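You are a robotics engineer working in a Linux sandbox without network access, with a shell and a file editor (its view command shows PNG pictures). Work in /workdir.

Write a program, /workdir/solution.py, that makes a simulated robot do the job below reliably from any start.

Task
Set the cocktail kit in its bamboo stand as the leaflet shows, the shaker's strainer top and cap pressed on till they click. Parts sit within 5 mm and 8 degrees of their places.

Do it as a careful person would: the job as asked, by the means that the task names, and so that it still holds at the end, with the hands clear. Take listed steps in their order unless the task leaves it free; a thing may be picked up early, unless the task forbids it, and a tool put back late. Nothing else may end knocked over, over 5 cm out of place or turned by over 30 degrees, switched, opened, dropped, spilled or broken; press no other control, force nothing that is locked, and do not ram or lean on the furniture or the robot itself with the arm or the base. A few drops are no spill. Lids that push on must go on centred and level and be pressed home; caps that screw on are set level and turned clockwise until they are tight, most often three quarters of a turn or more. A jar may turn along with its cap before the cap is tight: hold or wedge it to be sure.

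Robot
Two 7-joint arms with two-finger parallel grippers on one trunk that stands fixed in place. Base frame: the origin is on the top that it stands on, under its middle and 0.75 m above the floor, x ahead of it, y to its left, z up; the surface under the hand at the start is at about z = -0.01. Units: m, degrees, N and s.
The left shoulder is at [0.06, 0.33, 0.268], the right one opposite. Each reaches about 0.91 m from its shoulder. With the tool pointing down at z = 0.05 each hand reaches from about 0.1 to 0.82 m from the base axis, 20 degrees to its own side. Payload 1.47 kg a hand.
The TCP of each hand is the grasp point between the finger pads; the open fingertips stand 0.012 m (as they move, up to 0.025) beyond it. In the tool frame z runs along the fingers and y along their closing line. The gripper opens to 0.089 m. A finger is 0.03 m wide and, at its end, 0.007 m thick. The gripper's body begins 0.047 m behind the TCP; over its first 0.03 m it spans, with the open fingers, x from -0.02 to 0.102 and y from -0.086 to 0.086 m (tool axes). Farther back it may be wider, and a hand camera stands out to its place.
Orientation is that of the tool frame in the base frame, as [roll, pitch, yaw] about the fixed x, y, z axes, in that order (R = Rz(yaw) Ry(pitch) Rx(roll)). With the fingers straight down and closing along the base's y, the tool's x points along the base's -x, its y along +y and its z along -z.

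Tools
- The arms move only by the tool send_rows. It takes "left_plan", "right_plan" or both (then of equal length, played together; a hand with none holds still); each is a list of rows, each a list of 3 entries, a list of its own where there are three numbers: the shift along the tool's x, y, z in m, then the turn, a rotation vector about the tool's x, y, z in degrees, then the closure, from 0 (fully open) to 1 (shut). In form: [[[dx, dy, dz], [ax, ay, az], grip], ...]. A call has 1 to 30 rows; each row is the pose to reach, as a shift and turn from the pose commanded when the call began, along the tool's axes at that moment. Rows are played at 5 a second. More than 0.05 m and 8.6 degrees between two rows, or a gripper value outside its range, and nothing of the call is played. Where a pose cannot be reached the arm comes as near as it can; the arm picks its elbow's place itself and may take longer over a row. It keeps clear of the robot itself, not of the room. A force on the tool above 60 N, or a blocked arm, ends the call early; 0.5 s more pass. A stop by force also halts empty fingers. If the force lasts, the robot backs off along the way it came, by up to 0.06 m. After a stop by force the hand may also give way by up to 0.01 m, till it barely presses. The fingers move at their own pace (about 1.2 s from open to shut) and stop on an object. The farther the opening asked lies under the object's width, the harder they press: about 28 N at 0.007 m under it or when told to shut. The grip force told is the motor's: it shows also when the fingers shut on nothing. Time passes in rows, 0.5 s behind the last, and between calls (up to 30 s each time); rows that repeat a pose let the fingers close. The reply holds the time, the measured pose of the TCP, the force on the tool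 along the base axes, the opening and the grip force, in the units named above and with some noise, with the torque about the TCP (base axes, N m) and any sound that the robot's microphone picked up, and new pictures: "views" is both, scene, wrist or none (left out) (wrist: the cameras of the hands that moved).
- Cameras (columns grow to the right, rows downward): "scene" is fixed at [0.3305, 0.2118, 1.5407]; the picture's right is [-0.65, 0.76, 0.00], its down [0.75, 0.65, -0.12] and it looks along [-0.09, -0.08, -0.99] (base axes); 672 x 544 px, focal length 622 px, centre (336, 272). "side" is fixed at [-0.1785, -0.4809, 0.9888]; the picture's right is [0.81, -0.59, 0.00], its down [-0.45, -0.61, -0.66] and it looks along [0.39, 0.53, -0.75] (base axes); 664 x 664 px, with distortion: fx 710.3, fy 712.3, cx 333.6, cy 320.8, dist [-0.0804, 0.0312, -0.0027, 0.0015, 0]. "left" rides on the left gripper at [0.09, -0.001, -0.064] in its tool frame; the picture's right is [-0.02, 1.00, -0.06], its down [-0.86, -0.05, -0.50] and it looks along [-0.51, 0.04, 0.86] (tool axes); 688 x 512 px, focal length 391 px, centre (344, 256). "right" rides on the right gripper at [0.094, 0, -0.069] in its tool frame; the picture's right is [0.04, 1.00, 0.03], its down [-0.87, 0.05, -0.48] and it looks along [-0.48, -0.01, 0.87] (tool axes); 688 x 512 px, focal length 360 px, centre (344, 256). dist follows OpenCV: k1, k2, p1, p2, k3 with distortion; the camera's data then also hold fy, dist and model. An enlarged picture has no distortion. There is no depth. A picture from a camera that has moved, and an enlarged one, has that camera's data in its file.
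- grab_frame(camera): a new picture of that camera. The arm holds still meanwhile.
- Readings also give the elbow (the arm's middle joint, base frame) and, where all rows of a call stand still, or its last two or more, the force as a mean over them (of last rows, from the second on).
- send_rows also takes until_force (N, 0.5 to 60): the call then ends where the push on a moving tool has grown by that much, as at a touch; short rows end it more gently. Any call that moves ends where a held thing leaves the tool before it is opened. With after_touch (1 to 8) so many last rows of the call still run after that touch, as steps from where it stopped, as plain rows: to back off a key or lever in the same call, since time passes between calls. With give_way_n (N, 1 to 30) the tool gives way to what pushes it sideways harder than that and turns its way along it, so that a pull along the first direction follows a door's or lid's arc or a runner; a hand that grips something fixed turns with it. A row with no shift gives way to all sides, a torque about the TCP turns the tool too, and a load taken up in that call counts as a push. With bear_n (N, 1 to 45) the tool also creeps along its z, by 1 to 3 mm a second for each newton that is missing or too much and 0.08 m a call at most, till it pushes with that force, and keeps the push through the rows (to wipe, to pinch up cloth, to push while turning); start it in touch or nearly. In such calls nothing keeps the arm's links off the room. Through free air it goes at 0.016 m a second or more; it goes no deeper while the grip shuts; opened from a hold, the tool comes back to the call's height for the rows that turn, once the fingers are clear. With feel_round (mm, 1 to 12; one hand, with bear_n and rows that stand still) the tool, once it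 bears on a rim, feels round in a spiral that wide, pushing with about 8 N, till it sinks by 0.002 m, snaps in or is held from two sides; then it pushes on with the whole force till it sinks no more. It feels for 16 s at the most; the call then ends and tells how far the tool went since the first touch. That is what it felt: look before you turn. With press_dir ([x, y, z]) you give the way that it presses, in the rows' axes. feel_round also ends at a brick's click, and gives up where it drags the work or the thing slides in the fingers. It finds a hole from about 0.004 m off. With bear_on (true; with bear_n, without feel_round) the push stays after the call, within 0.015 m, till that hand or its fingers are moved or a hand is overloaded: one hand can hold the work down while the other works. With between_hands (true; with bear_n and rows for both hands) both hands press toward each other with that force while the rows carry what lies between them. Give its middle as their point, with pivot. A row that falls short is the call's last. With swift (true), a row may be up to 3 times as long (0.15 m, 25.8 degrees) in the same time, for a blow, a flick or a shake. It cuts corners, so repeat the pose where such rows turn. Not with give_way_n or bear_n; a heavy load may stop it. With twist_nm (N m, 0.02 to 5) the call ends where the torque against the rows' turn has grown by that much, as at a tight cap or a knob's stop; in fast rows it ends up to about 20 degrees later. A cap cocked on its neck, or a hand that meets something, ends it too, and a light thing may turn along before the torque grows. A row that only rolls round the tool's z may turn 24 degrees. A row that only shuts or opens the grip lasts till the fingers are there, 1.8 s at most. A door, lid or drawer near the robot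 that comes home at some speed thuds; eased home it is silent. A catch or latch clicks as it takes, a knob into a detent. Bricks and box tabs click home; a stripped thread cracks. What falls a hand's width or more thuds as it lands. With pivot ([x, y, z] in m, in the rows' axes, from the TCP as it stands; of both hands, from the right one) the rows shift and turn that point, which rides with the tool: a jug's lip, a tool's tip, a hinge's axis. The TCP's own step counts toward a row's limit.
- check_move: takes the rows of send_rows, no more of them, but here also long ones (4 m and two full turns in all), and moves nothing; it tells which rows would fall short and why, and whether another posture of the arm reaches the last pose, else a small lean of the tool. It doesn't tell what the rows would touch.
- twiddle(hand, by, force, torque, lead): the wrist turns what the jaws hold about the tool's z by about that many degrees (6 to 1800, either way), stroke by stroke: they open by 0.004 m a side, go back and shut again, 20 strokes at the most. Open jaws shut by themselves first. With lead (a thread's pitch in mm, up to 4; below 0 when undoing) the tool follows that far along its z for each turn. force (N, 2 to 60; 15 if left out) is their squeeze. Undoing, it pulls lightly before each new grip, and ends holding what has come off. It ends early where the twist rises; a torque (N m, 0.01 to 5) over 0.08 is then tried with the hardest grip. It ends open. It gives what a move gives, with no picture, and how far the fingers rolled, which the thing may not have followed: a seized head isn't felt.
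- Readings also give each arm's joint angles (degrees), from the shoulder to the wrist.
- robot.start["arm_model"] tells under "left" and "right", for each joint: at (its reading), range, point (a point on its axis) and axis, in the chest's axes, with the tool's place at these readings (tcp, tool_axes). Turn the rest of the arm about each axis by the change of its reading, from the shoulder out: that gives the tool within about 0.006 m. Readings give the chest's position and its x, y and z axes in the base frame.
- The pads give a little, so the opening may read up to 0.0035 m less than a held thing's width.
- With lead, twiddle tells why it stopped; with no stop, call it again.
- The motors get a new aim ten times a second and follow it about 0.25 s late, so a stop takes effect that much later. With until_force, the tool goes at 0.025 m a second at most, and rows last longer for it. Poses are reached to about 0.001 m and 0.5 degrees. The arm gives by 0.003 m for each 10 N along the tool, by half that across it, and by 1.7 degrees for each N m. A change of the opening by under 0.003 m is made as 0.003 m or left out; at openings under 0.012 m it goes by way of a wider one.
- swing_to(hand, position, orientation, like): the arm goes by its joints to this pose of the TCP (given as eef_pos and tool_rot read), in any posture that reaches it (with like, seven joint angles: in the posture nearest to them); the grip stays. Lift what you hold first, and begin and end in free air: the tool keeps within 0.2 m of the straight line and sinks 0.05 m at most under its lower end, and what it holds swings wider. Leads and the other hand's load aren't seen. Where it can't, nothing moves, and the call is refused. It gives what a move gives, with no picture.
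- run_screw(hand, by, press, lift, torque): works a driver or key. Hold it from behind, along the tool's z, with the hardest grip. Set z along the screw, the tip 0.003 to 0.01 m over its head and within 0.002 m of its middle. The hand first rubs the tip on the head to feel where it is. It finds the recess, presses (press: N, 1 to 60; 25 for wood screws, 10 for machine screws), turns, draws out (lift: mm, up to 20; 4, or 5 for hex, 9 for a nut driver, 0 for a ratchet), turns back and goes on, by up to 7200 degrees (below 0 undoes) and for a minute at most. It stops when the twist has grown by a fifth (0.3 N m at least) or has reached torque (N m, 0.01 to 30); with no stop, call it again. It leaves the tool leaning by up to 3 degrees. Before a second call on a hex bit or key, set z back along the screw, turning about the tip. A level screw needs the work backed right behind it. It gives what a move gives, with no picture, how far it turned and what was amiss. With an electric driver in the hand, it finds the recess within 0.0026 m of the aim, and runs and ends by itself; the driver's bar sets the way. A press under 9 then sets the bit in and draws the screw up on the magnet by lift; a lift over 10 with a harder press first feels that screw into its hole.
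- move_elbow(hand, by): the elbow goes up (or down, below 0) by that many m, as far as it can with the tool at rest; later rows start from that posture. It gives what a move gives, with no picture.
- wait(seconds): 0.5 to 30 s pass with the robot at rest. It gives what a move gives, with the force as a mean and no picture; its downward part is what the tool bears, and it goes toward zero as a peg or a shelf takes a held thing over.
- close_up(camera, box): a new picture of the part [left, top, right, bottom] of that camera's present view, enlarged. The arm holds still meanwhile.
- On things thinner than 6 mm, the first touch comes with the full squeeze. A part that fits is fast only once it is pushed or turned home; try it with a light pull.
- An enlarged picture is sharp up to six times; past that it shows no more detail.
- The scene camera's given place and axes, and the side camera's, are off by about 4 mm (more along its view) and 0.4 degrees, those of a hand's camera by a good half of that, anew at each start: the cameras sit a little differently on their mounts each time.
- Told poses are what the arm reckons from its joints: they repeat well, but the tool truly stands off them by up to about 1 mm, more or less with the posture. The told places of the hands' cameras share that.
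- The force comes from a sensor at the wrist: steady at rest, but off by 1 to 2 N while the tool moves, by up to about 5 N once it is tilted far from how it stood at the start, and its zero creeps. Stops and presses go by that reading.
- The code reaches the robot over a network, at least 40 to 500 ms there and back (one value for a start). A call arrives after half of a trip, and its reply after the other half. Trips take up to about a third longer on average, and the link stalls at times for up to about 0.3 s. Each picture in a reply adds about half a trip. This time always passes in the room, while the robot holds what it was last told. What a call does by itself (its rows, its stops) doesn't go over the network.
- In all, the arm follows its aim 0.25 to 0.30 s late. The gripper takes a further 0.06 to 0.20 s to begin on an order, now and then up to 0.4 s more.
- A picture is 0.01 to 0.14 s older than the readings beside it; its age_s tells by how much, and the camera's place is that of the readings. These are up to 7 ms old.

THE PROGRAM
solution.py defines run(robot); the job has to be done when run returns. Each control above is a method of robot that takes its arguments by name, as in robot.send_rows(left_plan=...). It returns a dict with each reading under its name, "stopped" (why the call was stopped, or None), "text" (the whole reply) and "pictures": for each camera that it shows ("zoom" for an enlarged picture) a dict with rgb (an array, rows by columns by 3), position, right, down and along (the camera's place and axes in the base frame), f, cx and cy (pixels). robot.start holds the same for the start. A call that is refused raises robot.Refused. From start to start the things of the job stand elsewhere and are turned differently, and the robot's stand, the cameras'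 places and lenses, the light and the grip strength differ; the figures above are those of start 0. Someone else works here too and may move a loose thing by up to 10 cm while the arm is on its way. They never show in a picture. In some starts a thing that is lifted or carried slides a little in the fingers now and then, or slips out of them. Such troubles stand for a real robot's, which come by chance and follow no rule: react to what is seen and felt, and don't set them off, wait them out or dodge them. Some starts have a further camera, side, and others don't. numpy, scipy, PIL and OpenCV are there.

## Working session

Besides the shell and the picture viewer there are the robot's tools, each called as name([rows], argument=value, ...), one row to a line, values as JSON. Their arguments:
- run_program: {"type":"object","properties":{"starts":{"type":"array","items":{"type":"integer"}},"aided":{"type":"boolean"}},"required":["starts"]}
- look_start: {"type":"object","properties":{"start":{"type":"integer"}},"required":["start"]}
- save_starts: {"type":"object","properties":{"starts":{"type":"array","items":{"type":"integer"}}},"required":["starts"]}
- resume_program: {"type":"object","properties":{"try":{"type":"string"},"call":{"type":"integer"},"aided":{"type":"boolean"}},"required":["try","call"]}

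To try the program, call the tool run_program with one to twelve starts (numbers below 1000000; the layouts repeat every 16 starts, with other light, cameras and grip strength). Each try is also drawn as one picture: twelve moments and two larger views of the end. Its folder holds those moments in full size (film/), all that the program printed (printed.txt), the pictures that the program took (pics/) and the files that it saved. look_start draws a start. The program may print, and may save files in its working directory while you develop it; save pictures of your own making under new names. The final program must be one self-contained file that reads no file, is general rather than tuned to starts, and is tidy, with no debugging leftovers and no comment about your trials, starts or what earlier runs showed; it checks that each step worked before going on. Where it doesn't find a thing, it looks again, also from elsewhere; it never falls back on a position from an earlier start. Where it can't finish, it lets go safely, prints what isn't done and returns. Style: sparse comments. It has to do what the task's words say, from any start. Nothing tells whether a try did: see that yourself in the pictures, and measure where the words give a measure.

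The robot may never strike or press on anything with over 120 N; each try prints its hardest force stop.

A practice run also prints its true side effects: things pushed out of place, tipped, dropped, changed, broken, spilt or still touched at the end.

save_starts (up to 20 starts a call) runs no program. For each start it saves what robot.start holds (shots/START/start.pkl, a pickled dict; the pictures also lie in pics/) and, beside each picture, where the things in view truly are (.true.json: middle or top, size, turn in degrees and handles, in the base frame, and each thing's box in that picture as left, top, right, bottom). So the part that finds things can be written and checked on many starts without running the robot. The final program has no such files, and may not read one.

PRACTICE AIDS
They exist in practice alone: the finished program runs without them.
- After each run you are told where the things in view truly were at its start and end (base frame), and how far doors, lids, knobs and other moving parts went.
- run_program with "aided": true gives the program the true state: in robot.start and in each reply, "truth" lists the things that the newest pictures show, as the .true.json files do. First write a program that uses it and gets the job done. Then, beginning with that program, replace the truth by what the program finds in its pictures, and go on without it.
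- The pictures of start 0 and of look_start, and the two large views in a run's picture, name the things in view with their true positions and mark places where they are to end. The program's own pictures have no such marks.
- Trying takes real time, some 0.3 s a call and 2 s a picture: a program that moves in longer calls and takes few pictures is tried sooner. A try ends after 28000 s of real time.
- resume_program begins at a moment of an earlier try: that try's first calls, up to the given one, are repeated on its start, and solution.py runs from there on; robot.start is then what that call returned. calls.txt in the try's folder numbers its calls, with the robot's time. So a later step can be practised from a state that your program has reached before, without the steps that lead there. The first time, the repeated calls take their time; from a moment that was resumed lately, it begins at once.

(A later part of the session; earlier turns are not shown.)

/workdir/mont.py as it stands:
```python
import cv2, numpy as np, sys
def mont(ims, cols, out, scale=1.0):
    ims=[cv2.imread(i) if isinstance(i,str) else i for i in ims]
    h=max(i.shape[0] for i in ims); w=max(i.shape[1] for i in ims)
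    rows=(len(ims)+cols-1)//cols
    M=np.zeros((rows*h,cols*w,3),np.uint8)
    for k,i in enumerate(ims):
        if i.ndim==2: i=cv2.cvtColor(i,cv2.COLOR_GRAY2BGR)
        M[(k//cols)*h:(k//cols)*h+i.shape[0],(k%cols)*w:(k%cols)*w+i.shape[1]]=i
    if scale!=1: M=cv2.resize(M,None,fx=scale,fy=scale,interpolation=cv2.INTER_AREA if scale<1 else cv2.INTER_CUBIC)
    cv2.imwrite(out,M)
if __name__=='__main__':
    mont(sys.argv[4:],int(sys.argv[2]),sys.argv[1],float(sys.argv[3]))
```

View /workdir/runs/012_start101/film.png

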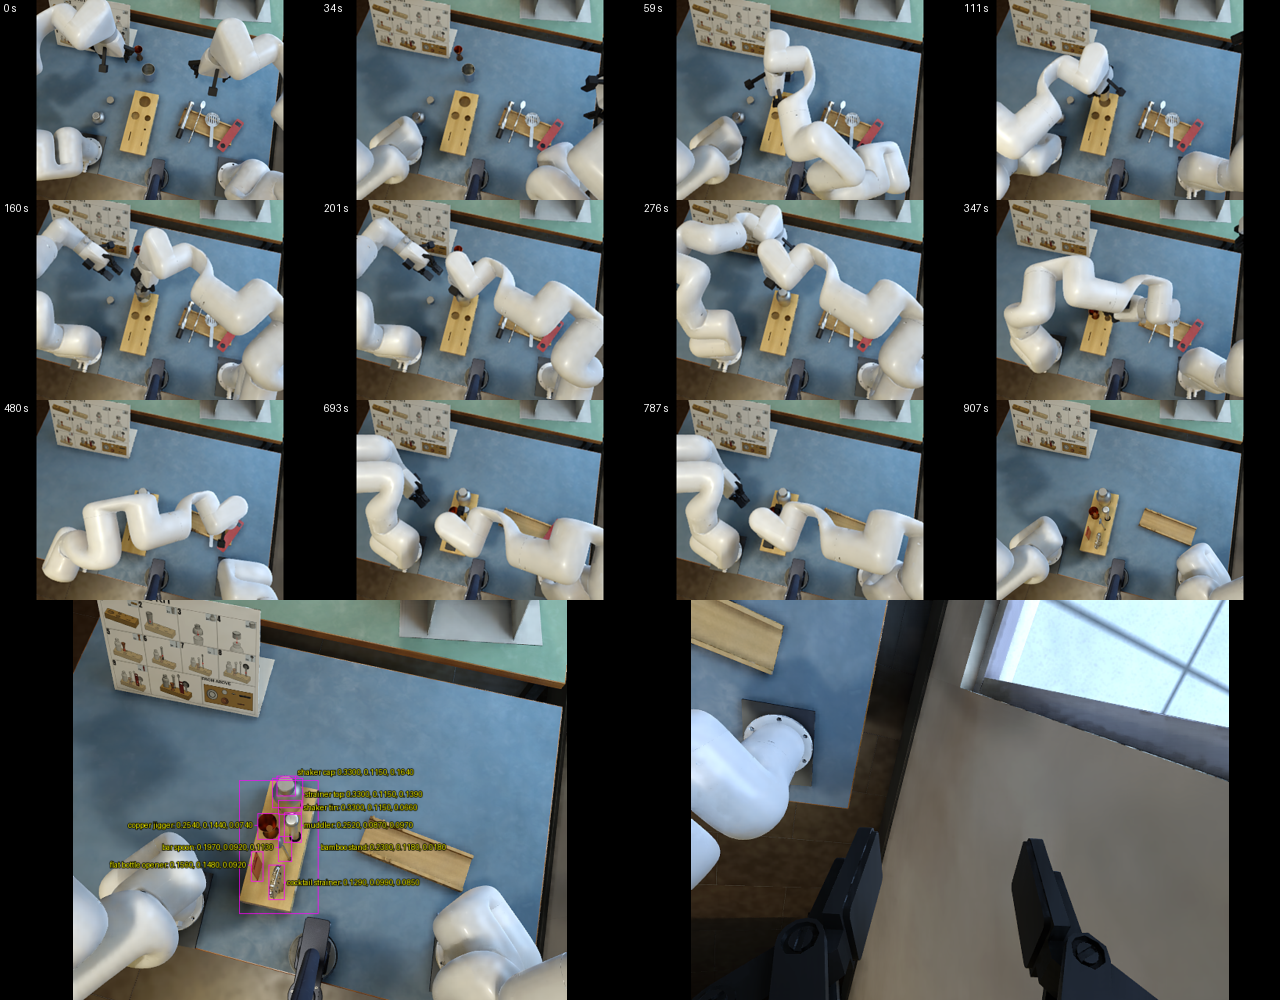

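```bash
cd /workdir && cp -r src src_v2 && ls runs/012_start101 | head -20; cat runs/012_start101/notes.txt | cut -c1-220
```

```text
calls.txt
film
film.png
k051_001_tin.jpg
k053_002_tin.jpg
k062_003_tin.jpg
k065_004_tin.jpg
k069_005_tin.jpg
k074_006_check.jpg
k079_007_top.jpg
k081_008_top.jpg
k089_009_top.jpg
k092_010_top.jpg
k096_011_top.jpg
k101_012_check.jpg
k119_013_cap.jpg
k121_014_cap.jpg
k130_015_cap.jpg
k133_016_cap.jpg
k137_017_cap.jpg
[8 10] table [ 0.38  0.13 -0.02] 87.06
[28 40] table [ 0.38  0.13 -0.02] -94.12
[28 40] found ['stand 0.80+0.00 [230. 120.  18.] [0. 1.]', 'stand 0.79+0.00 [230. 120.  18.] [0. 1.]']
[28 40] found ['leaflet 0.79+0.00 [653. 444. 120.] [0. 1.]', 'leaflet 0.78+0.00 [653. 444. 120.] [0. 1.]']
[47 69] calibration 10 of 16 rms 0.4114
[47 69] found ['shaker tin 0.81+0.04 [469. 120.  47.] [0. 1.]', 'shaker tin 0.46+0.00 [476. 117.  47.] [ 0. -1.]']
[47 69] found ['strainer top 0.84+0.04 [222. 324.  19.] [0. 1.]', 'strainer top 0.42+0.00 [ 315. -191.   22.] [ 0. -1.]']
[47 69] found ['jigger 0.85+0.04 [574. 192.  38.] [0. 1.]', 'jigger 0.44+0.00 [578. 189.  37.] [ 0. -1.]']
[47 69] found ['cocktail strainer 0.90+0.04 [ 258. -219.   14.] [-1.  0.]', 'cocktail strainer 0.78+0.00 [ 259. -218.   -1.] [1.  0.1]']
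[47 69] found ['bottle opener 0.94+0.04 [ 246. -308.    8.] [-1.  0.]', 'bottle opener 0.52+0.00 [ 243. -308.   -5.] [-1.  0.]']
[47 69] found ['muddler 0.83+0.04 [281. -88.  17.] [-1.  0.]', 'muddler 0.53+0.00 [279. -85.  10.] [-1.  0.]']
[47 69] found ['bar spoon 0.74+0.04 [ 283. -144.    9.] [-1.  0.]', 'bar spoon 0.73+0.00 [ 283. -144.   10.] [1. 0.]']
[47 69] found ['tool rest 0.57+0.12 [ 270. -200.    4.] [0. 1.]', 'tool rest 0.53+0.12 [ 270. -200.    4.] [0. 1.]']
[47 69] found ['shaker cap 0.82+0.04 [317. 284.   5.] [0. 1.]', 'shaker cap 0.76+0.04 [221. 324.  33.] [0. 1.]']
[47 69] direct 0.8842
[47 69] take shaker tin left h109 w61.7 a0+ pad(0,17) None
[51 97]   before grasp left 0.7675 1 [-0.06  0.53  0.54]
[53 100]   before grasp left 0.6795 1 [ 0.3  -0.25  0.23]
[55 105]   width 0.0611 0.06168
[61 115]   anchor left 0.9244 0.4141 [-0.2   0.2   0.18  0.    0.07  0.04]
[62 115]   anchor right 0.9335 0.9141 [-0.31  0.45 -0.14 -0.54  0.1  -0.17]
[62 115]   in hand [0.64 0.74] [0.97 0.24 0.06] 0.5639
[62 115]   at [ 0.08  0.44 80.17] 0.3785
[64 119]   anchor left 0.9227 0.3008 [-0.    0.19  0.01  0.15  0.15  0.01]
[65 119]   anchor right 0.9229 0.5273 [-0.52  0.49 -0.21 -0.39  0.17 -0.1 ]
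[65 119]   in hand [0.69 0.8 ] [-0.65  0.19  0.31] 0.3507
[65 119]   at [-0.21  0.53  4.69] 0.5245
[67 126]     ! send_rows stopped in row 13 (left hand): the force on the tool changed by as much as was asked; the commanded pose now l 
[67 126]   sunk [ -0.06   0.16 -28.81] [-0.5  0.2  0.1]
[68 126]   anchor left 0.8687 0.2344 [0.01 0.3  0.04 0.18 0.24 0.19]
[69 126]   anchor right 0.853 0.5039 [-0.2   0.54 -0.2  -0.52  0.23 -0.07]
[69 126]   in hand [0.64 0.74] [ 0.06 -0.22 -0.47] 0.03722
[69 126]   at [  0.09   0.14 -30.49] 0.2379
[73 134]   anchor left 0.8403 0.3594 [ 0.08  0.13 -0.2   0.06  0.32  0.37]
[74 134]   anchor right 0.9071 0.5508 [-0.18  0.56 -0.13 -0.66  0.18 -0.09]
[74 134]   check [0.67 0.77] [ -0.3    0.06 -29.56] 0.3372 
[74 134] direct 1.695
[74 134] take strainer top right h48 w34.0 a15+ pad(0,8) None
[79 146]   before grasp right 0.7063 1 [-0.52 -0.1   0.96]
[81 148]   before grasp right 0.7336 1 [0.24 0.09 0.36]
[83 153]   width 0.0337 0.03397
[88 161]   anchor left 0.9024 0.7305 [-0.38  0.48  0.09 -0.56  0.75  0.37]
[89 161]   anchor right 0.8833 0.6797 [-0.65  0.38  0.1  -0.12  0.18  0.09]
[89 161]   base [0.71 0.61] [0.23 0.03 0.2  0.25 0.27]
[89 161]   in hand [0.61 0.77] [ 0.97  0.05 -0.44] 0.1571
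[89 161]   at [-0.35  0.71 79.29] 0.2064
[91 165]   anchor left 0.848 0.4336 [-0.64  0.59  0.19 -0.93  0.16  0.17]
[92 165]   anchor right 0.9502 0.5977 [-0.57  0.66  0.16 -0.22  0.29  0.18]
[92 165]   base [0.69 0.82] [-0.18 -0.   -0.35 -0.29 -0.24]
[92 165]   in hand [0.75 0.68] [ 0.07 -0.02 -0.19] 0.6188
[92 165]   at [-0.68  0.29  3.74] 0.5207
[94 171]     ! send_rows stopped in row 4 (right hand): the force on the tool changed by as much as was asked; the commanded pose now l 
[94 171]   sunk [ 0.22 -0.34 -6.56] [-0.6 -0.1  0.6]
[95 171]   anchor left 0.8306 0.4258 [-0.61  0.53  0.21 -0.85  0.02  0.22]
[96 171]   anchor right 0.9467 0.5977 [-0.53  0.62 -0.01 -0.17  0.23  0.14]
[96 171]   in hand [0.71 0.72] [-0.24  0.07 -0.41] 0.35
[96 171]   at [ 0.13 -0.38 -7.24] 0.2885
[100 177]   anchor left 0.8516 0.5117 [-0.49  0.52  0.11 -0.76  0.38  0.36]
[101 177]   anchor right 0.9118 0.6055 [-0.48  0.46 -0.36 -0.16  0.28  0.13]
[101 177]   check [0.69 0.78] [ 0.28 -0.27 -6.87] 0.6026 
[113 200]     ! send_rows stopped in row 3 (right hand): the held thing left the tool; the commanded pose is now the measured one heard: snap
[114 201]   pressed [ 1.16  0.9  -2.06] [-2.4 -4.1 31.3]
[115 203] direct 1.4
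[115 203] take shaker cap right h19 w40.1 a15- pad(0,14) None
[119 212]   before grasp right 0.7532 1 [-0.57 -0.02  0.02]
[121 215]   before grasp right 0.7389 1 [0.   0.29 0.25]
[123 220]   width 0.0396 0.04011
[129 231]   anchor left 0.9298 0.5859 [ 0.19  0.27 -0.1   0.2   0.45 -0.2 ]
[130 231]   anchor right 0.7594 0.4023 [-0.7   0.2  -0.17 -0.14  0.1   0.02]
[130 231]   base [0.8 0.8] [ 0.9   0.39 -0.76  0.29 -0.06]
[130 231]   in hand [0.75 0.77] [-0.8  -0.06 -0.15] 1.341
[130 231]   at [-0.85  1.67 80.17] 1.42
[132 235]   anchor left 0.929 0.2734 [ 0.13  0.19 -0.18  0.35  0.41 -0.21]
[133 235]   anchor right 0.9312 0.3477 [-0.54  0.18 -0.1   0.04  0.36 -0.05]
[133 235]   base [0.85 0.93] [ 0.02 -0.04 -0.2   0.09  0.31]
[133 235]   in hand [0.72 0.79] [ 0.23  0.28 -0.09] 0.8373
[133 235]   at [-0.11  0.39  3.71] 0.9872
[135 241]     ! send_rows stopped in row 6 (right hand): the force on the tool changed by as much as was asked; the commanded pose now l 
[135 241]   sunk [ -0.49  -0.28 -12.61] [-0.7  0.1  1. ]
[136 241]   anchor left 0.9006 0.2852 [-0.16  0.48 -0.06  0.06  0.17  0.03]
[137 241]   anchor right 0.9503 0.3398 [-0.69  0.14 -0.07 -0.03  0.32  0.01]
[137 241]   in hand [0.55 0.8 ] [ 0.2  -0.03 -0.4 ] 1.143
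[137 241]   at [ -0.71  -0.33 -13.54] 1.112
[141 248]   anchor left 0.9351 0.5352 [ 0.09  0.26 -0.15  0.17  0.39 -0.19]
[142 248]   anchor right 0.8895 0.4688 [-0.41  0.06 -0.4  -0.06  0.24 -0.04]
[142 248]   check [0.69 0.76] [ -0.32  -0.16 -13.32] 1.968 
[149 263]     ! send_rows  heard: snap
[149 263]   pressed [ 0.13  0.29 -1.5 ] [-1.9 -1.5 12. ]
[150 266] direct 1.61
[150 266] take jigger left h92 w43.6 a0+ pad(0,17) None
[153 271]   before grasp left 0.7489 1 [-0.26 -0.03  0.13]
[155 273]   before grasp left 0.7356 1 [-0.1   0.19 -0.14]
[157 278]   width 0.0432 0.04355
[163 290] swing_to was refused: it found no way there; nothing moved
[165 292] swing_to was refused: it found no way there; nothing moved
[167 294] swing_to was refused: it found no way there; nothing moved
[172 301]   anchor left 0.9124 0.543 [-0.08  0.15  0.21 -0.26  0.02  0.23]
[173 301]   anchor right 0.9009 0.3438 [-0.02  0.25  0.03  0.04  0.3   0.31]
[173 301]   in hand [0.75 0.85] [ 0.18  0.04 -0.42] 0.1417
[173 301]   at [-0.11  0.36 79.16] 0.3366
[175 305]   anchor left 0.901 0.3555 [ 0.04  0.15  0.03 -0.13  0.17  0.05]
[176 305]   anchor right 0.8912 0.3203 [-0.    0.23  0.    0.24  0.11  0.44]
[176 305]   in hand [0.69 0.83] [-0.23 -0.08  0.29] 0.1715
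[176 305]   at [0.22 0.55 4.06] 0.3666
[178 311]     ! send_rows stopped in row 6 (left hand): the force on the tool changed by as much as was asked; the commanded pose now li 
[178 311]   sunk [ -0.28   0.8  -13.28] [-0.5  0.9  0.8]
[179 311]   anchor left 0.8834 0.3438 [-0.05  0.13  0.03 -0.1   0.16 -0.11]
[180 311]   anchor right 0.9139 0.3125 [-0.04  0.23 -0.01  0.22  0.18  0.57]
[180 311]   in hand [0.69 0.78] [ 0.07 -0.23 -0.01] 0.899
[180 311]   at [  0.43  -0.35 -13.84] 0.7029
[184 318]   anchor left 0.8942 0.3711 [ 0.03  0.11  0.05 -0.28  0.15 -0.06]
[185 318]   anchor right 0.9089 0.3594 [-0.06  0.04  0.11  0.24  0.22  0.44]
[185 318]   check [0.81 0.76] [  0.47  -0.53 -13.55] 0.1674 
[185 318] direct 1.487
[185 318] take muddler left h109 w19.8 a60+ pad(-2,14) None
[191 331]   before grasp left 0.7271 1 [-0.16  0.21 -0.31]
[193 333]   before grasp left 0.7912 0.8333 [ 0.07 -0.17  0.21]
[195 338]   width 0.0195 0.0198
[201 350]   anchor left 0 0 [0. 0. 0. 0. 0. 0.]
[202 350]   anchor right 0.9573 0.5234 [-0.21  0.35  0.37 -0.23  0.25  0.17]
[203 350]   anchor scene 0.7923 0.2148 [-0.04  0.08 -0.21 -0.13  0.04  0.13]
[203 350]   in hand [0.67 0.88] [ 0.05 -0.35 -0.13] 0.1591
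[203 350]   at [ 0.31  0.94 79.65] 0.2871
[205 355]   anchor left 0.9041 0.4102 [-0.03  0.16 -0.05  0.38  0.14  0.05]
[206 355]   anchor right 0.885 0.4648 [-0.15  0.34  0.39 -0.37  0.17  0.22]
[206 355]   in hand [0.78 0.72] [ 0.15 -0.07  0.28] 0.2613
[206 355]   at [-0.21  0.79  4.43] 0.4246
[208 363]     ! send_rows stopped in row 16 (left hand): the force on the tool changed by as much as was asked; the commanded pose now l 
[208 363]   sunk [ -0.51  -0.49 -37.42] [-0.1  1.   0.3]
[209 363]   anchor left 0.8877 0.5195 [ 0.04 -0.01  0.23  0.18 -0.13  0.13]
[210 363]   anchor right 0.9417 0.5391 [-0.27  0.36  0.3  -0.26  0.08 -0.  ]
[210 363]   in hand [0.76 0.85] [-0.14 -0.26 -0.06] 0.1451
[210 363]   at [ -0.29  -0.51 -39.05] 0.3848
[214 369]   anchor left 0.9263 0.6445 [-0.01  0.24  0.    0.37  0.16 -0.12]
[215 369]   anchor right 0.9165 0.6211 [ 0.04  0.37  0.46 -0.61  0.17  0.18]
[215 369]   check [0.66 0.81] [ -0.32  -0.65 -37.42] 0.206 
[215 369] direct 2.198
[215 369] take bar spoon right h123 w5.4 a30+ pad(-9,6) None
[223 389]   before grasp right 0.725 1 [-0.24  0.5  -0.44]
[225 391]   before grasp right 0.6731 0.8859 [ 0.12  0.08 -0.35]
[227 396]   width 0.0056 0.005418
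[230 402] swing_to was refused: it found no way there; nothing moved
[237 415]   anchor left 0.9463 0.3594 [-0.07 -0.03  0.38  0.42  0.24  0.08]
[238 415]   anchor right 0.9925 0.1289 [-0.38 -0.24  0.04  0.01  0.04  0.03]
[238 415]   in hand [0.88 0.87] [ 0.08 -0.81 -0.04] 0.1561
[238 415]   at [-0.07 -0.69 79.72] 0.1013
[240 418]   anchor left 0.9609 0.3555 [-0.01  0.02  0.38  0.41  0.28  0.01]
[241 418]   anchor right 0.9091 0.2617 [-0.3  -0.26  0.26 -0.    0.18  0.24]
[241 418]   in hand [0.89 0.9 ] [ 0.13 -1.83 -3.9 ] 0.3573
[241 418]   at [-0.75 -2.3   0.13] 0.3508
[243 421]   anchor left 0.9722 0.3477 [ 0.    0.03  0.4   0.38  0.25 -0.01]
[244 421]   anchor right 0.9169 0.2539 [-0.19 -0.18  0.47 -0.07  0.37  0.3 ]
[244 421]   in hand [0.92 0.87] [-0.17 -0.74  4.6 ] 1.138
[244 421]   at [-0.12  2.02  8.26] 1.289
[246 424]   anchor left 0.9615 0.3555 [-0.    0.01  0.39  0.41  0.27 -0.  ]
[247 424]   anchor right 0.9056 0.2656 [-0.12 -0.23  0.38  0.02  0.3   0.19]
[247 424]   in hand [0.89 0.87] [ 0.25  0.78 -4.76] 1.033
[247 424]   at [-0.08 -1.4  -0.59] 0.8831
[248 429]     ! send_rows stopped in row 13 (right hand): the force on the tool changed by as much as was asked; the commanded pose now  
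[249 430]     ! send_rows stopped in row 3 (right hand): the force on the tool changed by as much as was asked; the commanded pose now l 
[249 430]   sunk [-0.11  0.21 -3.55] [-0.4  0.3  1.1]
[250 430]   anchor left 0.9624 0.3438 [-0.08  0.03  0.4   0.37  0.21  0.05]
[251 430]   anchor right 0.9267 0.2617 [-0.31 -0.21  0.25  0.05  0.16  0.19]
[251 430]   in hand [0.9  0.87] [-0.1   0.29  0.26] 0.01184
[251 430]   at [-0.24  0.51 -3.44] 0.3148
[252 433]     ! send_rows stopped in row 3 (right hand): the force on the tool changed by as much as was asked; the commanded pose now l 
[252 433]   sunk [-0.44  0.39 -3.3 ] [-0.7  0.4  0.9]
[253 433]   anchor left 0.9626 0.3398 [-0.06  0.03  0.39  0.37  0.22  0.05]
[254 433]   anchor right 0.93 0.2578 [-0.33 -0.14  0.2  -0.02  0.19  0.3 ]
[254 433]   in hand [0.91 0.89] [ 0.06 -0.03  0.1 ] 0.134
[254 433]   at [-0.31  0.11 -3.34] 0.2179
[255 439]     ! send_rows stopped in row 18 (right hand): the force on the tool changed by as much as was asked; the commanded pose now  
[255 439]   sunk [  0.31   0.16 -41.48] [-0.5  0.3  0.8]
[256 439]   anchor left 0.8988 0.4688 [-0.3  -0.04  0.3  -0.19  0.18  0.34]
[257 439]   anchor right 0.8797 0.3555 [-0.43 -0.18  0.51  0.1   0.24  0.46]
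[257 439]   in hand [0.83 0.85] [-0.28  0.07 -0.12] 0.3809
[257 439]   at [ -0.56  -0.31 -43.34] 0.08
[261 446]   anchor left 0.8838 0.5391 [-0.08  0.19  0.28 -0.41  0.42  0.52]
[262 446]   anchor right 0.8936 0.2656 [-0.36 -0.3   0.41 -0.02  0.12  0.14]
[262 446]   check [0.77 0.77] [  0.04  -0.78 -38.37] 0.1892 
[268 459]   width 0.0056 0.005731
[272 464]   anchor left 0.895 0.5391 [-0.14  0.13  0.26 -0.4   0.39  0.56]
[273 464]   anchor right 0.8638 0.3555 [-0.43 -0.13 -0.17 -0.19  0.03  0.06]
[273 464]   check [0.43 0.76] [ -0.97  -0.85 -39.12] 1.573 
[273 464] direct inf
[273 464] handover 1.632
[273 464] take cocktail strainer left h77 w15.6 a90+ pad(0,10) h129 w13.0 a0+ pad(0,-9)
[279 480]   before grasp left 0.8215 1 [-0.47 -0.8  -0.19]
[281 483]   before grasp left 0.876 0.7973 [ 0.39  0.22 -0.06]
[283 488]   width 0.0152 0.01563
[286 492] swing_to was refused: it found no way there; nothing moved
[294 505]   in hand [0.93 0.61] [ 0.12  0.87 -0.44] 1.487
[297 513]   width 0.0116 0.01302
[304 526]   anchor left 0.9473 0.2578 [-0.1  -0.26  0.24  0.31  0.28  0.24]
[305 526]   anchor right 0.9509 0.3047 [-0.11 -0.51 -0.11 -0.17 -0.12  0.11]
[305 526]   in hand [0.81 0.61] [ 0.44 -0.68  0.1 ] 2.812
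[305 526]   at [-2.32 -4.05 79.91] 2.887
[307 530]   anchor left 0.9507 0.2539 [-0.09 -0.26  0.23  0.09  0.    0.19]
[308 530]   anchor right 0.9386 0.2422 [-0.32 -0.14  0.12 -0.18 -0.04  0.23]
[308 530]   in hand [0.78 0.61] [-0.55  0.11 -0.78] 1.166
[308 530]   at [0.46 2.09 3.84] 1.274
[310 533]   anchor left 0.9649 0.2539 [-0.08 -0.25  0.25  0.08  0.03  0.19]
[311 533]   anchor right 0.9536 0.2383 [-0.3  -0.08  0.01 -0.18 -0.07  0.26]
[311 533]   in hand [0.8  0.49] [ 0.33 -0.18  0.2 ] 1.776
[311 533]   at [ 0.53 -0.11  4.33] 1.927
[312 537]     ! send_rows stopped in row 8 (right hand): the force on the tool changed by as much as was asked; the commanded pose now l 
[312 537]   blocked [ 0.58 -0.27  1.03]
[313 554]     ! send_rows  the right tool went since the first touch: [-0.0027, -0.0002, -0.0004]
[313 554]   felt [ 2.02 -0.95  0.72] [ 0.2 -0.8  7.1]
[315 555]   anchor left 0.9406 0.2266 [-0.14 -0.23  0.2   0.22 -0.    0.16]
[316 555]   anchor right 0.8563 0.2617 [-0.37 -0.21  0.18 -0.15 -0.07  0.23]
[316 555]   in hand [0.76 0.57] [0.03 1.03 0.35] 1.571
[316 555]   at [3.96 3.13 0.97] 1.345
[318 559]   anchor left 0.9132 0.2539 [-0.16 -0.24  0.15  0.27 -0.05  0.07]
[319 559]   anchor right 0.8298 0.2305 [-0.48 -0.01  0.07 -0.14 -0.08  0.23]
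[319 559]   in hand [0.78 0.44] [0.15 0.33 0.07] 0.8991
[319 559]   at [ 0.13 -0.33  3.81] 0.6595
[320 562]     ! send_rows stopped in row 8 (right hand): the force on the tool changed by as much as was asked; the commanded pose now l 
[320 562]   blocked [ 0.02 -0.01  1.26]
[321 580]     ! send_rows  the right tool went since the first touch: [0.0001, 0.0024, -0.0004]
[321 580]   felt [ 0.84 -4.29  0.63] [-1.6 -0.5  6.9]
[323 581]   anchor left 0.9271 0.2188 [-0.13 -0.23  0.22  0.23 -0.02  0.11]
[324 581]   anchor right 0.8294 0.2305 [-0.31 -0.09 -0.05 -0.15 -0.08  0.19]
[324 581]   in hand [0.78 0.53] [-0.19 -0.67  0.28] 1.816
[324 581]   at [-1.3  -5.67  1.04] 1.346
[326 584]   anchor left 0.9648 0.2539 [-0.1  -0.24  0.24  0.11  0.01  0.16]
[327 584]   anchor right 0.851 0.2266 [-0.28 -0.04 -0.13 -0.16 -0.05  0.23]
[327 584]   in hand [0.79 0.45] [0.21 0.99 0.03] 1.78
[327 584]   at [0.38 3.19 4.33] 1.558
[329 587]   anchor left 0.8917 0.2539 [-0.15 -0.25  0.16  0.25 -0.06  0.06]
[330 587]   anchor right 0.84 0.2266 [-0.34 -0.16  0.13 -0.14 -0.07  0.21]
[330 587]   in hand [0.78 0.48] [0.26 0.59 0.37] 0.8806
[330 587]   at [-0.04  0.06  4.08] 0.8416
[331 591]     ! send_rows stopped in row 7 (right hand): the force on the tool changed by as much as was asked; the commanded pose now l 
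[331 591]   blocked [-0.92 -0.27  1.58]
[332 608]     ! send_rows  the right tool went since the first touch: [-0.0023, -0.0003, -0.0003]
[332 608]   felt [-0.37 -1.95  0.95] [ 0.5 -1.2  9.1]
[334 609]   anchor left 0.912 0.2227 [-0.12 -0.24  0.22  0.23 -0.02  0.12]
[335 609]   anchor right 0.7944 0.2344 [-0.36 -0.    0.08 -0.12 -0.06  0.25]
[335 609]   in hand [0.75 0.44] [-0.21 -1.22  0.16] 1.522
[335 609]   at [1.97 0.89 1.22] 1.338
[337 612]   anchor left 0.8795 0.2539 [-0.13 -0.24  0.19  0.16 -0.04  0.12]
[338 612]   anchor right 0.9562 0.2344 [-0.33 -0.16  0.15 -0.17 -0.11  0.22]
[338 612]   in hand [0.77 0.54] [-0.07  0.16 -0.02] 0.5911
[338 612]   at [-0.62 -1.65  4.39] 0.7318
[339 616]     ! send_rows stopped in row 9 (right hand): the force on the tool changed by as much as was asked; the commanded pose now l 
[339 616]   blocked [ 0.56 -1.69  1.2 ]
[340 634]     ! send_rows  the right tool went since the first touch: [-0.0025, -0.0001, -0.0004]
[340 634]   felt [ 2.39 -1.6   1.11] [ 0.4 -0.8  6.9]
[346 640]   anchor left 0.9396 0.2578 [-0.12 -0.27  0.22  0.29  0.28  0.24]
[347 640]   anchor right 0.9204 0.375 [-0.09 -0.18  0.17 -0.05 -0.11 -0.16]
[347 640]   in hand [0.83 0.61] [ 0.01 -1.69  0.84] 2.259
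[347 640]   at [-1.43 -7.01 81.27] 2.298
[349 644]   anchor left 0.9666 0.2539 [-0.1  -0.24  0.23  0.1   0.02  0.16]
[350 644]   anchor right 0.8868 0.2617 [-0.28 -0.23  0.05 -0.19 -0.06  0.22]
[350 644]   in hand [0.76 0.61] [-0.33  0.83 -0.37] 1.588
[350 644]   at [1.56 3.69 3.92] 1.717
[352 647]   anchor left 0.9548 0.2539 [-0.13 -0.25  0.18  0.21 -0.04  0.12]
[353 647]   anchor right 0.954 0.2344 [-0.3  -0.21  0.1  -0.16 -0.06  0.19]
[353 647]   in hand [0.76 0.65] [ 0.12 -0.2   0.02] 0.682
[353 647]   at [ 0.1  -1.59  4.43] 0.6224
[354 650]     ! send_rows stopped in row 8 (right hand): the force on the tool changed by as much as was asked; the commanded pose now l 
[354 650]   blocked [-0.45 -0.49  1.27]
[355 668]     ! send_rows  the right tool went since the first touch: [-0.0002, 0.0026, -0.0005]
[355 668]   felt [ 1.58 -2.78  0.79] [-2.  -0.4  6. ]
[357 669]   anchor left 0.9101 0.2227 [-0.15 -0.22  0.2   0.27 -0.01  0.11]
[358 669]   anchor right 0.9371 0.2383 [-0.41 -0.28  0.16 -0.13 -0.04  0.21]
[358 669]   in hand [0.75 0.49] [0.46 1.11 0.16] 0.7763
[358 669]   at [ 0.33 -0.04  0.98] 0.9094
[360 672]   anchor left 0.9202 0.25 [-0.14 -0.24  0.17  0.22 -0.06  0.05]
[361 672]   anchor right 0.9379 0.2383 [-0.26 -0.12  0.13 -0.15 -0.06  0.19]
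[361 672]   in hand [0.77 0.66] [-0.14  0.17 -0.17] 0.8456
[361 672]   at [0.22 0.54 3.99] 0.7773
[362 676]     ! send_rows stopped in row 7 (right hand): the force on the tool changed by as much as was asked; the commanded pose now l 
[362 676]   blocked [-0.79 -0.55  0.63]
[363 693]     ! send_rows  the right tool went since the first touch: [-0.0026, 0.0001, -0.0003]
[363 693]   felt [ 1.52 -0.62  0.33] [0.1 0.  6.3]
[365 694]   anchor left 0.9474 0.2266 [-0.14 -0.21  0.19  0.25 -0.04  0.13]
[366 694]   anchor right 0.9547 0.2383 [-0.43 -0.07  0.1  -0.14 -0.07  0.21]
[366 694]   in hand [0.77 0.59] [0.13 0.41 0.6 ] 1.295
[366 694]   at [ 3.24 -1.04  0.98] 1.226
[368 698]   anchor left 0.8436 0.2617 [-0.13 -0.22  0.2   0.18 -0.    0.11]
[369 698]   anchor right 0.8249 0.2305 [-0.53 -0.07  0.1  -0.15 -0.06  0.24]
[369 698]   in hand [0.73 0.64] [ 0.11  0.32 -0.11] 2.721
[369 698]   at [2.79 7.07 2.97] 3.053
[371 700]   anchor left 0.8286 0.25 [-0.12 -0.2   0.18  0.24 -0.01  0.09]
[372 700]   anchor right 0.9405 0.2383 [-0.26 -0.07  0.05 -0.17 -0.09  0.23]
[372 700]   in hand [0.76 0.58] [-0.07 -0.17  0.57] 0.4231
[372 700]   at [0.27 1.23 3.09] 0.5262
[373 704]     ! send_rows stopped in row 6 (right hand): the force on the tool changed by as much as was asked; the commanded pose now l 
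[373 704]   blocked [-0.27  0.91  1.69]
[374 721]     ! send_rows  the right tool went since the first touch: [-0.0005, 0.0031, -0.0003]
[374 721]   felt [ 0.74 -2.93  1.07] [-2.  -1.3  7.2]
[376 722]   anchor left 0.8687 0.2148 [-0.13 -0.19  0.2   0.28 -0.01  0.11]
[377 722]   anchor right 0.9409 0.2344 [-0.24 -0.1   0.05 -0.13 -0.06  0.21]
[377 722]   in hand [0.73 0.51] [ 0.25  0.   -0.46] 0.6425
[377 722]   at [ 0.61 -0.89  0.85] 0.5995
[379 726]   anchor left 0.8252 0.2617 [-0.13 -0.23  0.17  0.22 -0.03  0.08]
[380 726]   anchor right 0.9547 0.2344 [-0.37 -0.12  0.05 -0.14 -0.07  0.2 ]
[380 726]   in hand [0.79 0.58] [-0.13 -0.06  0.66] 0.6542
[380 726]   at [-0.14  0.1   4.17] 0.4608
[381 729]     ! send_rows stopped in row 7 (right hand): the force on the tool changed by as much as was asked; the commanded pose now l 
[381 729]   blocked [-0.16 -0.61  1.47]
[382 746]     ! send_rows  the right tool went since the first touch: [0.0, 0.0028, -0.0003]
[382 746]   felt [ 0.3  -3.91  0.97] [-2.4 -1.   7.2]
[387 752]   anchor left 0.9407 0.2578 [-0.13 -0.24  0.21  0.29  0.3   0.22]
[388 752]   anchor right 0.9365 0.3711 [-0.18 -0.24  0.29 -0.04 -0.02 -0.17]
[388 752]   in hand [0.82 0.46] [ 0.35 -0.18  1.28] 3.334
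[388 752]   at [-2.04 -7.38 80.78] 3.356
[390 755]   anchor left 0.9117 0.2539 [-0.18 -0.24  0.14  0.27 -0.08  0.03]
[391 755]   anchor right 0.8268 0.2344 [-0.32  0.03 -0.08 -0.15 -0.06  0.2 ]
[391 755]   in hand [0.79 0.48] [-0.05  1.2  -1.09] 1.928
[391 755]   at [0.88 1.79 2.71] 2.072
[393 758]   anchor left 0.8992 0.25 [-0.17 -0.22  0.14  0.25 -0.05  0.05]
[394 758]   anchor right 0.908 0.2266 [-0.51 -0.04  0.07 -0.12 -0.06  0.22]
[394 758]   in hand [0.75 0.52] [ 0.05 -0.93  0.29] 1.427
[394 758]   at [-0.21 -0.2   4.  ] 1.314
[395 762]     ! send_rows stopped in row 8 (right hand): the force on the tool changed by as much as was asked; the commanded pose now l 
[395 762]   blocked [ 0.2  -0.33  1.46]
[396 779]     ! send_rows  the right tool went since the first touch: [-0.0024, 0.0001, -0.0003]
[396 779]   felt [ 1.32 -0.99  1.18] [-0.5 -0.7  7. ]
[398 780]   anchor left 0.9344 0.2266 [-0.12 -0.21  0.21  0.19  0.02  0.14]
[399 780]   anchor right 0.7742 0.2383 [-0.4  -0.04  0.04 -0.13 -0.05  0.21]
[399 780]   in hand [0.78 0.38] [ 0.28  0.83 -0.42] 0.9347
[399 780]   at [ 2.79 -0.82  0.71] 1.01
[401 784]   anchor left 0.9365 0.2539 [-0.16 -0.19  0.16  0.23 -0.03  0.06]
[402 784]   anchor right 0.8757 0.2344 [-0.32 -0.02  0.36 -0.01 -0.07  0.32]
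[402 784]   in hand [0.78 0.47] [0.1  0.58 0.21] 2.601
[402 784]   at [-2.65 -4.29  3.59] 2.715
[404 787]   anchor left 0.9649 0.2539 [-0.08 -0.21  0.24  0.1   0.05  0.15]
[405 787]   anchor right 0.9225 0.2344 [-0.4   0.02 -0.03 -0.18 -0.04  0.16]
[405 787]   in hand [0.76 0.46] [0.23 0.55 0.17] 0.6515
[405 787]   at [-0.26 -0.67  3.07] 0.7554
[406 790]     ! send_rows stopped in row 7 (right hand): the force on the tool changed by as much as was asked; the commanded pose now l 
[406 790]   blocked [-0.55  0.3   0.86]
[407 797]     ! send_rows stopped in row 3 (right hand): it sank and bears again, or is held from two sides; the commanded pose is now t the right tool went since the first touch: [0.0011, -0.0009, -0.0394]
[407 797]   felt [  0.63  -0.41 -38.56] [-1.1  0.8  0.1]
[409 799]     ! send_rows stopped in row 3 (right hand): the force on the tool changed by as much as was asked; the commanded pose now l 
[409 799]   sunk [  0.52  -0.32 -37.  ] [-1.2  0.6  0.4]
[410 799]   anchor left 0.9051 0.2383 [-0.1  -0.17  0.22  0.17  0.02  0.12]
[411 799]   anchor right 0.8219 0.2773 [-0.43 -0.06  0.37 -0.18 -0.06  0.33]
[411 799]   in hand [0.74 0.56] [-0.73 -1.1  -0.65] 2.124
[411 799]   at [  1.74   1.47 -39.03] 1.757
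[415 806]   anchor left 0.887 0.2773 [-0.07 -0.11  0.25  0.02 -0.04  0.12]
[416 806]   anchor right 0.9185 0.2305 [-0.39 -0.17  0.02 -0.11  0.02  0.1 ]
[416 806]   check [0.74 0.58] [  1.02   0.73 -36.86] 1.843 
[416 806] direct 4.128
[416 806] take bottle opener right h94 w39.6 a30+ pad(-7,9) None
[420 821]   before grasp right 0.932 1 [ 0.17  0.35 -0.04]
[422 823]   before grasp right 0.9357 0.9276 [ 0.14 -0.18 -0.18]
[424 828]   width 0.0396 0.03959
[435 854]   anchor left 0.8466 0.2617 [0.05 0.49 0.46 0.09 0.04 0.23]
[436 854]   anchor right 0.8708 0.4805 [-0.34 -0.02  0.62  0.02  0.13  0.72]
[436 854]   in hand [0.81 0.82] [-0.13  0.41 -0.84] 0.7971
[436 854]   at [-0.18 -0.   79.53] 0.7903
[438 858]   anchor left 0.8087 0.25 [0.01 0.51 0.45 0.13 0.01 0.2 ]
[439 858]   anchor right 0.8268 0.5586 [-0.07 -0.11  0.79 -0.5   0.13  0.39]
[439 858]   in hand [0.69 0.82] [ 0.2  -0.05  0.2 ] 0.3443
[439 858]   at [-0.4  -0.32  4.63] 0.2621
[441 866]     ! send_rows stopped in row 16 (right hand): the force on the tool changed by as much as was asked; the commanded pose now  
[441 866]   sunk [ -0.05  -0.49 -37.28] [-1.1  1.   0.4]
[442 866]   anchor left 0.7802 0.207 [-0.09  0.56  0.37  0.08  0.11  0.27]
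[443 866]   anchor right 0.7977 0.4023 [-0.04 -0.1   0.72 -0.25  0.02  0.18]
[443 866]   in hand [0.77 0.89] [-0.41  0.31 -1.02] 0.1779
[443 866]   at [ -0.19  -0.22 -39.87] 0.2812
[447 872]   anchor left 0.7996 0.2266 [-0.07  0.52  0.4   0.3   0.16  0.19]
[448 872]   anchor right 0.8172 0.5391 [ 0.02  0.06  0.91 -0.44  0.04  0.25]
[448 872]   check [0.79 0.83] [ -0.23  -0.38 -38.14] 1.892 
[470 906] inspect shaker tin 0.8332 0.418 [ -0.89  -2.56 -41.88] 
[470 906] inspect strainer top 0.8484 0.7778 [-1.12 -0.43 -8.89] 
[470 906] inspect shaker cap 0.8727 1 [ -0.26   0.92 -15.11] 
[470 906] inspect jigger 0.9047 0.8407 [  0.66   0.51 -14.56] 
[470 906] inspect muddler 0.8484 0.8302 [ -0.44  -0.81 -39.98] 
[470 906] inspect bar spoon 0.8355 0.8411 [ -0.07   1.76 -40.03] 
[470 906] inspect cocktail strainer 0.7764 0.9097 [  0.87   0.41 -38.83] 
[470 906] inspect bottle opener 0.8562 0.7602 [ -0.24  -0.58 -38.91] 
```

```bash
cd /workdir && ls runs/012_start101 | grep -v '^k'; cat runs/012_start101/printed.txt; cd runs/012_start101; python3 ../../mont.py ../../v/a.png 1 0.9 k311*.jpg k319*.jpg k330*.jpg; grep -c . ../012_start10?/notes.txt; grep -E "TROUBLE|blocked|felt|refused|handover|take |found" ../012_start10[023]/notes.txt | cut -c1-200
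```

```text
calls.txt
film
film.png
notes.txt
pics
printed.txt
rec.pkl
solution.py
The kit is set.
../012_start100/notes.txt:216
../012_start101/notes.txt:376
../012_start102/notes.txt:240
../012_start103/notes.txt:235
../012_start100/notes.txt:[28 34] found ['stand 0.85+0.00 [252.  83.  27.] [0. 1.]', 'stand 0.85+0.00 [252.  83.  27.] [0. 1.]']
../012_start100/notes.txt:[28 34] found ['leaflet 0.84+0.00 [622. 288. 141.] [0. 1.]', 'leaflet 0.84+0.00 [622. 288. 142.] [0. 1.]']
../012_start100/notes.txt:[47 58] found ['shaker tin 0.77+0.04 [436. 299.  51.] [0. 1.]', 'shaker tin 0.39+0.00 [ 312. -181.   26.] [-1.   0.1]']
../012_start100/notes.txt:[47 58] found ['strainer top 0.69+0.04 [287. 431.  25.] [0. 1.]', 'strainer top 0.36+0.04 [437. 297. 126.] [0. 1.]']
../012_start100/notes.txt:[47 58] found ['jigger 0.86+0.04 [344. 296.  42.] [0. 1.]', 'jigger 0.45+0.00 [348. 295.  42.] [ 0. -1.]']
../012_start100/notes.txt:[47 58] found ['cocktail strainer 0.94+0.04 [ 260. -261.   19.] [-1.  0.]', 'cocktail strainer 0.82+0.00 [ 261. -262.   10.] [1.  0.1]']
../012_start100/notes.txt:[47 58] found ['bottle opener 0.92+0.04 [ 208. -318.   13.] [-1.  0.]', 'bottle opener 0.86+0.00 [ 207. -318.   11.] [-1.  0.]']
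../012_start100/notes.txt:[47 58] found ['muddler 0.80+0.04 [ 326. -159.   22.] [-1.  0.]', 'muddler 0.44+0.00 [ 326. -162.   10.] [-1.  0.]']
../012_start100/notes.txt:[47 58] found ['bar spoon 0.67+0.04 [ 304. -206.   16.] [-1.  0.]', 'bar spoon 0.68+0.00 [ 304. -206.   17.] [1. 0.]']
../012_start100/notes.txt:[47 58] found ['tool rest 0.61+0.12 [ 270. -249.   10.] [0. 1.]', 'tool rest 0.61+0.12 [ 270. -249.   10.] [0. 1.]']
../012_start100/notes.txt:[47 58] found ['shaker cap 0.82+0.04 [229. 227.  11.] [0. 1.]', 'shaker cap 0.73+0.04 [287. 430.  37.] [0. 1.]']
../012_start100/notes.txt:[47 58] take shaker tin left h103 w58.1 a15+ pad(0,17) None
../012_start100/notes.txt:[73 114] take strainer top left h45 w32.0 a15+ pad(0,7) None
../012_start100/notes.txt:[112 171] take shaker cap right h18 w37.8 a0+ pad(0,16) None
../012_start100/notes.txt:[153 241] take jigger left h86 w41.0 a0+ pad(0,17) None
../012_start100/notes.txt:[181 279] take muddler right h103 w18.6 a30+ pad(-2,14) None
../012_start100/notes.txt:[209 323] take bar spoon right h116 w5.1 a45+ pad(-7,9) None
../012_start100/notes.txt:[219 340] swing_to was refused: it found no way there; nothing moved
../012_start100/notes.txt:[253 386] take cocktail strainer right h73 w14.7 a60+ pad(-6,8) None
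../012_start100/notes.txt:[285 431] take bottle opener right h145 w37.3 a45+ pad(-6,10) None
../012_start102/notes.txt:[28 33] found ['stand 0.72+0.00 [228. -24.  12.] [0. 1.]', 'stand 0.72+0.00 [228. -24.  12.] [0. 1.]']
../012_start102/notes.txt:[28 33] found ['leaflet 0.79+0.00 [595. 256. 128.] [0. 1.]', 'leaflet 0.77+0.00 [593. 258. 130.] [0. 1.]']
../012_start102/notes.txt:[48 60] found ['shaker tin 0.71+0.04 [404. 106.  42.] [0. 1.]', 'shaker tin 0.45+0.00 [ 350. -347.   42.] [ 0. -1.]']
../012_start102/notes.txt:[48 60] found ['strainer top 0.74+0.04 [112. 204.  17.] [0. 1.]', 'strainer top 0.43+0.00 [ 340. -342.   15.] [ 0. -1.]']
../012_start102/notes.txt:[48 60] found ['jigger 0.86+0.04 [298. 223.  33.] [0. 1.]', 'jigger 0.46+0.00 [ 132. -349.    8.] [-1.  0.]']
../012_start102/notes.txt:[48 60] found ['cocktail strainer 0.92+0.04 [ 307. -355.   11.] [-1.  0.]', 'cocktail strainer 0.79+0.00 [ 307. -355.    2.] [1.  0.1]']
../012_start102/notes.txt:[48 60] found ['bottle opener 0.89+0.04 [ 351. -434.    6.] [-1.  0.]', 'bottle opener 0.86+0.00 [ 352. -435.    1.] [-1.  0.]']
../012_start102/notes.txt:[48 60] found ['muddler 0.80+0.04 [ 251. -256.   14.] [-1.  0.]', 'muddler 0.67+0.00 [ 251. -254.    7.] [-1.  0.]']
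../012_start102/notes.txt:[48 60] found ['bar spoon 0.80+0.04 [ 282. -298.    7.] [-1.  0.]', 'bar spoon 0.79+0.00 [ 282. -298.    8.] [1. 0.]']
../012_start102/notes.txt:[48 60] found ['tool rest 0.57+0.12 [ 301. -347.    3.] [0. 1.]', 'tool rest 0.54+0.12 [ 301. -347.    2.] [0. 1.]']
../012_start102/notes.txt:[48 60] found ['shaker cap 0.79+0.04 [366. 326.   2.] [0. 1.]', 'shaker cap 0.73+0.04 [112. 204.  30.] [0. 1.]']
../012_start102/notes.txt:[48 60] take shaker tin left h101 w56.9 a0+ pad(0,18) None
../012_start102/notes.txt:[74 118] take strainer top right h44 w31.3 a15+ pad(0,7) None
../012_start102/notes.txt:[116 181] take shaker cap left h17 w37.0 a15+ pad(0,12) None
../012_start102/notes.txt:[149 228] take jigger left h85 w40.2 a0+ pad(0,18) None
../012_start102/notes.txt:[159 244] swing_to was refused: it found no way there; nothing moved
../012_start102/notes.txt:[161 246] swing_to was refused: it found no way there; nothing moved
../012_start102/notes.txt:[162 246] swing_to was refused: it found no way there; nothing moved
../012_start102/notes.txt:[164 248] swing_to was refused: it found no way there; nothing moved
../012_start102/notes.txt:[165 248] swing_to was refused: it found no way there; nothing moved
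../012_start102/notes.txt:[166 248] swing_to was refused: it found no way there; nothing moved
../012_start102/notes.txt:[167 248] swing_to was refused: it found no way there; nothing moved
../012_start102/notes.txt:[168 248] swing_to was refused: it found no way there; nothing moved
../012_start102/notes.txt:[169 248] swing_to was refused: it found no way there; nothing moved
../012_start102/notes.txt:[170 248] swing_to was refused: it found no way there; nothing moved
../012_start102/notes.txt:[171 248] swing_to was refused: it found no way there; nothing moved
../012_start102/notes.txt:[172 248] swing_to was refused: it found no way there; nothing moved
../012_start102/notes.txt:[173 248] swing_to was refused: it found no way there; nothing moved
../012_start102/notes.txt:[174 248] swing_to was refused: it found no way there; nothing moved
../012_start102/notes.txt:[175 248] swing_to was refused: it found no way there; nothing moved
../012_start102/notes.txt:[176 248] swing_to was refused: it found no way there; nothing moved
../012_start102/notes.txt:[177 248] swing_to was refused: it found no way there; nothing moved
../012_start102/notes.txt:[178 248] swing_to was refused: it found no way there; nothing moved
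../012_start102/notes.txt:[179 248] swing_to was refused: it found no way there; nothing moved
../012_start102/notes.txt:[180 248] swing_to was refused: it found no way there; nothing moved
../012_start102/notes.txt:[181 248] swing_to was refused: it found no way there; nothing moved
../012_start102/notes.txt:[182 248] swing_to was refused: it found no way there; nothing moved
../012_start102/notes.txt:[183 248] swing_to was refused: it found no way there; nothing moved
../012_start102/notes.txt:[184 248] swing_to was refused: it found no way there; nothing moved
../012_start102/notes.txt:[185 248] swing_to was refused: it found no way there; nothing moved
../012_start102/notes.txt:[208 283] take muddler right h101 w18.3 a45+ pad(-4,12) None
../012_start102/notes.txt:[218 298] swing_to was refused: it found no way there; nothing moved
../012_start102/notes.txt:[220 302] swing_to was refused: it found no way there; nothing moved
../012_start102/notes.txt:[221 302] swing_to was refused: it found no way there; nothing moved
../012_start102/notes.txt:[222 302] swing_to was refused: it found no way there; nothing moved
../012_start102/notes.txt:[259 367] take bar spoon right h113 w5.0 a45+ pad(-8,8) None
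../012_start102/notes.txt:[305 443] take cocktail strainer right h66 w14.4 a45+ pad(-9,7) None
../012_start102/notes.txt:[333 491] take bottle opener right h142 w36.5 a45+ pad(-5,11) None
../012_start103/notes.txt:[28 36] found ['stand 0.72+0.00 [300.  -6.  19.] [0. 1.]', 'stand 0.67+0.00 [292.   3.  22.] [0. 1.]']
../012_start103/notes.txt:[28 36] found ['leaflet 0.79+0.00 [620. 228. 125.] [0. 1.]', 'leaflet 0.79+0.00 [620. 228. 125.] [0. 1.]']
../012_start103/notes.txt:[48 62] found ['shaker tin 0.83+0.04 [220. 420.  42.] [0. 1.]', 'shaker tin 0.48+0.00 [213. 420.  45.] [ 0. -1.]']
../012_start103/notes.txt:[48 62] found ['strainer top 0.83+0.04 [355. 334.  20.] [0. 1.]', 'strainer top 0.41+0.04 [220. 421. 102.] [-0.  1.]']
../012_start103/notes.txt:[48 62] found ['jigger 0.83+0.04 [194. 278.  34.] [0. 1.]', 'jigger 0.45+0.00 [192. 274.  34.] [ 0. -1.]']
../012_start103/notes.txt:[48 62] found ['cocktail strainer 0.91+0.04 [ 283. -297.   15.] [-1.  0.]', 'cocktail strainer 0.78+0.00 [ 284. -297.    6.] [1.  0.1]']
../012_start103/notes.txt:[48 62] found ['bottle opener 0.88+0.04 [ 299. -367.    9.] [-1.  0.]', 'bottle opener 0.83+0.00 [ 298. -368.    6.] [-1.  0.]']
../012_start103/notes.txt:[48 62] found ['muddler 0.79+0.04 [ 227. -189.   17.] [-1.  0.]', 'muddler 0.59+0.00 [ 227. -192.   10.] [-1.  0.]']
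../012_start103/notes.txt:[48 62] found ['bar spoon 0.70+0.04 [ 256. -231.   10.] [-1.  0.]', 'bar spoon 0.70+0.00 [ 256. -231.   11.] [1. 0.]']
../012_start103/notes.txt:[48 62] found ['tool rest 0.60+0.12 [ 274. -279.    6.] [0. 1.]', 'tool rest 0.60+0.12 [ 274. -279.    6.] [0. 1.]']
../012_start103/notes.txt:[48 62] found ['shaker cap 0.86+0.04 [243. 188.   5.] [0. 1.]', 'shaker cap 0.81+0.04 [355. 333.  32.] [-0.  1.]']
../012_start103/notes.txt:[48 62] take shaker tin left h99 w55.6 a30+ pad(0,17) None
../012_start103/notes.txt:[53 87] TROUBLE shaker tin it is not where it was
../012_start103/notes.txt:[76 121] found ['shaker tin 0.91+0.04 [219. 506.  43.] [0. 1.]', 'shaker tin 0.44+0.00 [ 90. 288.  19.] [-1.   0.1]']
../012_start103/notes.txt:[76 121] take shaker tin left h99 w55.6 a15+ pad(0,18) None
../012_start103/notes.txt:[102 163] take strainer top left h43 w30.6 a0+ pad(0,9) None
../012_start103/notes.txt:[135 211] take shaker cap right h17 w36.2 a0+ pad(0,14) None
../012_start103/notes.txt:[163 252] take jigger right h83 w39.3 a0+ pad(0,18) None
../012_start103/notes.txt:[189 294]   blocked [ 0.08  0.33 -0.13]
../012_start103/notes.txt:[190 313]   felt [ -0.24   1.38 -18.83] [-0.4 -1.   7.4]
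../012_start103/notes.txt:[199 320] take muddler left h99 w17.9 a45+ pad(-3,13) None
../012_start103/notes.txt:[229 370] take bar spoon left h111 w4.9 a45+ pad(-8,8) None
../012_start103/notes.txt:[274 440] handover 1.94
../012_start103/notes.txt:[274 440] take cocktail strainer right h60 w14.1 a60+ pad(-6,8) h117 w11.7 a0+ pad(0,-6)
../012_start103/notes.txt:[321 516] take bottle opener right h139 w35.7 a30+ pad(-5,11) None
```

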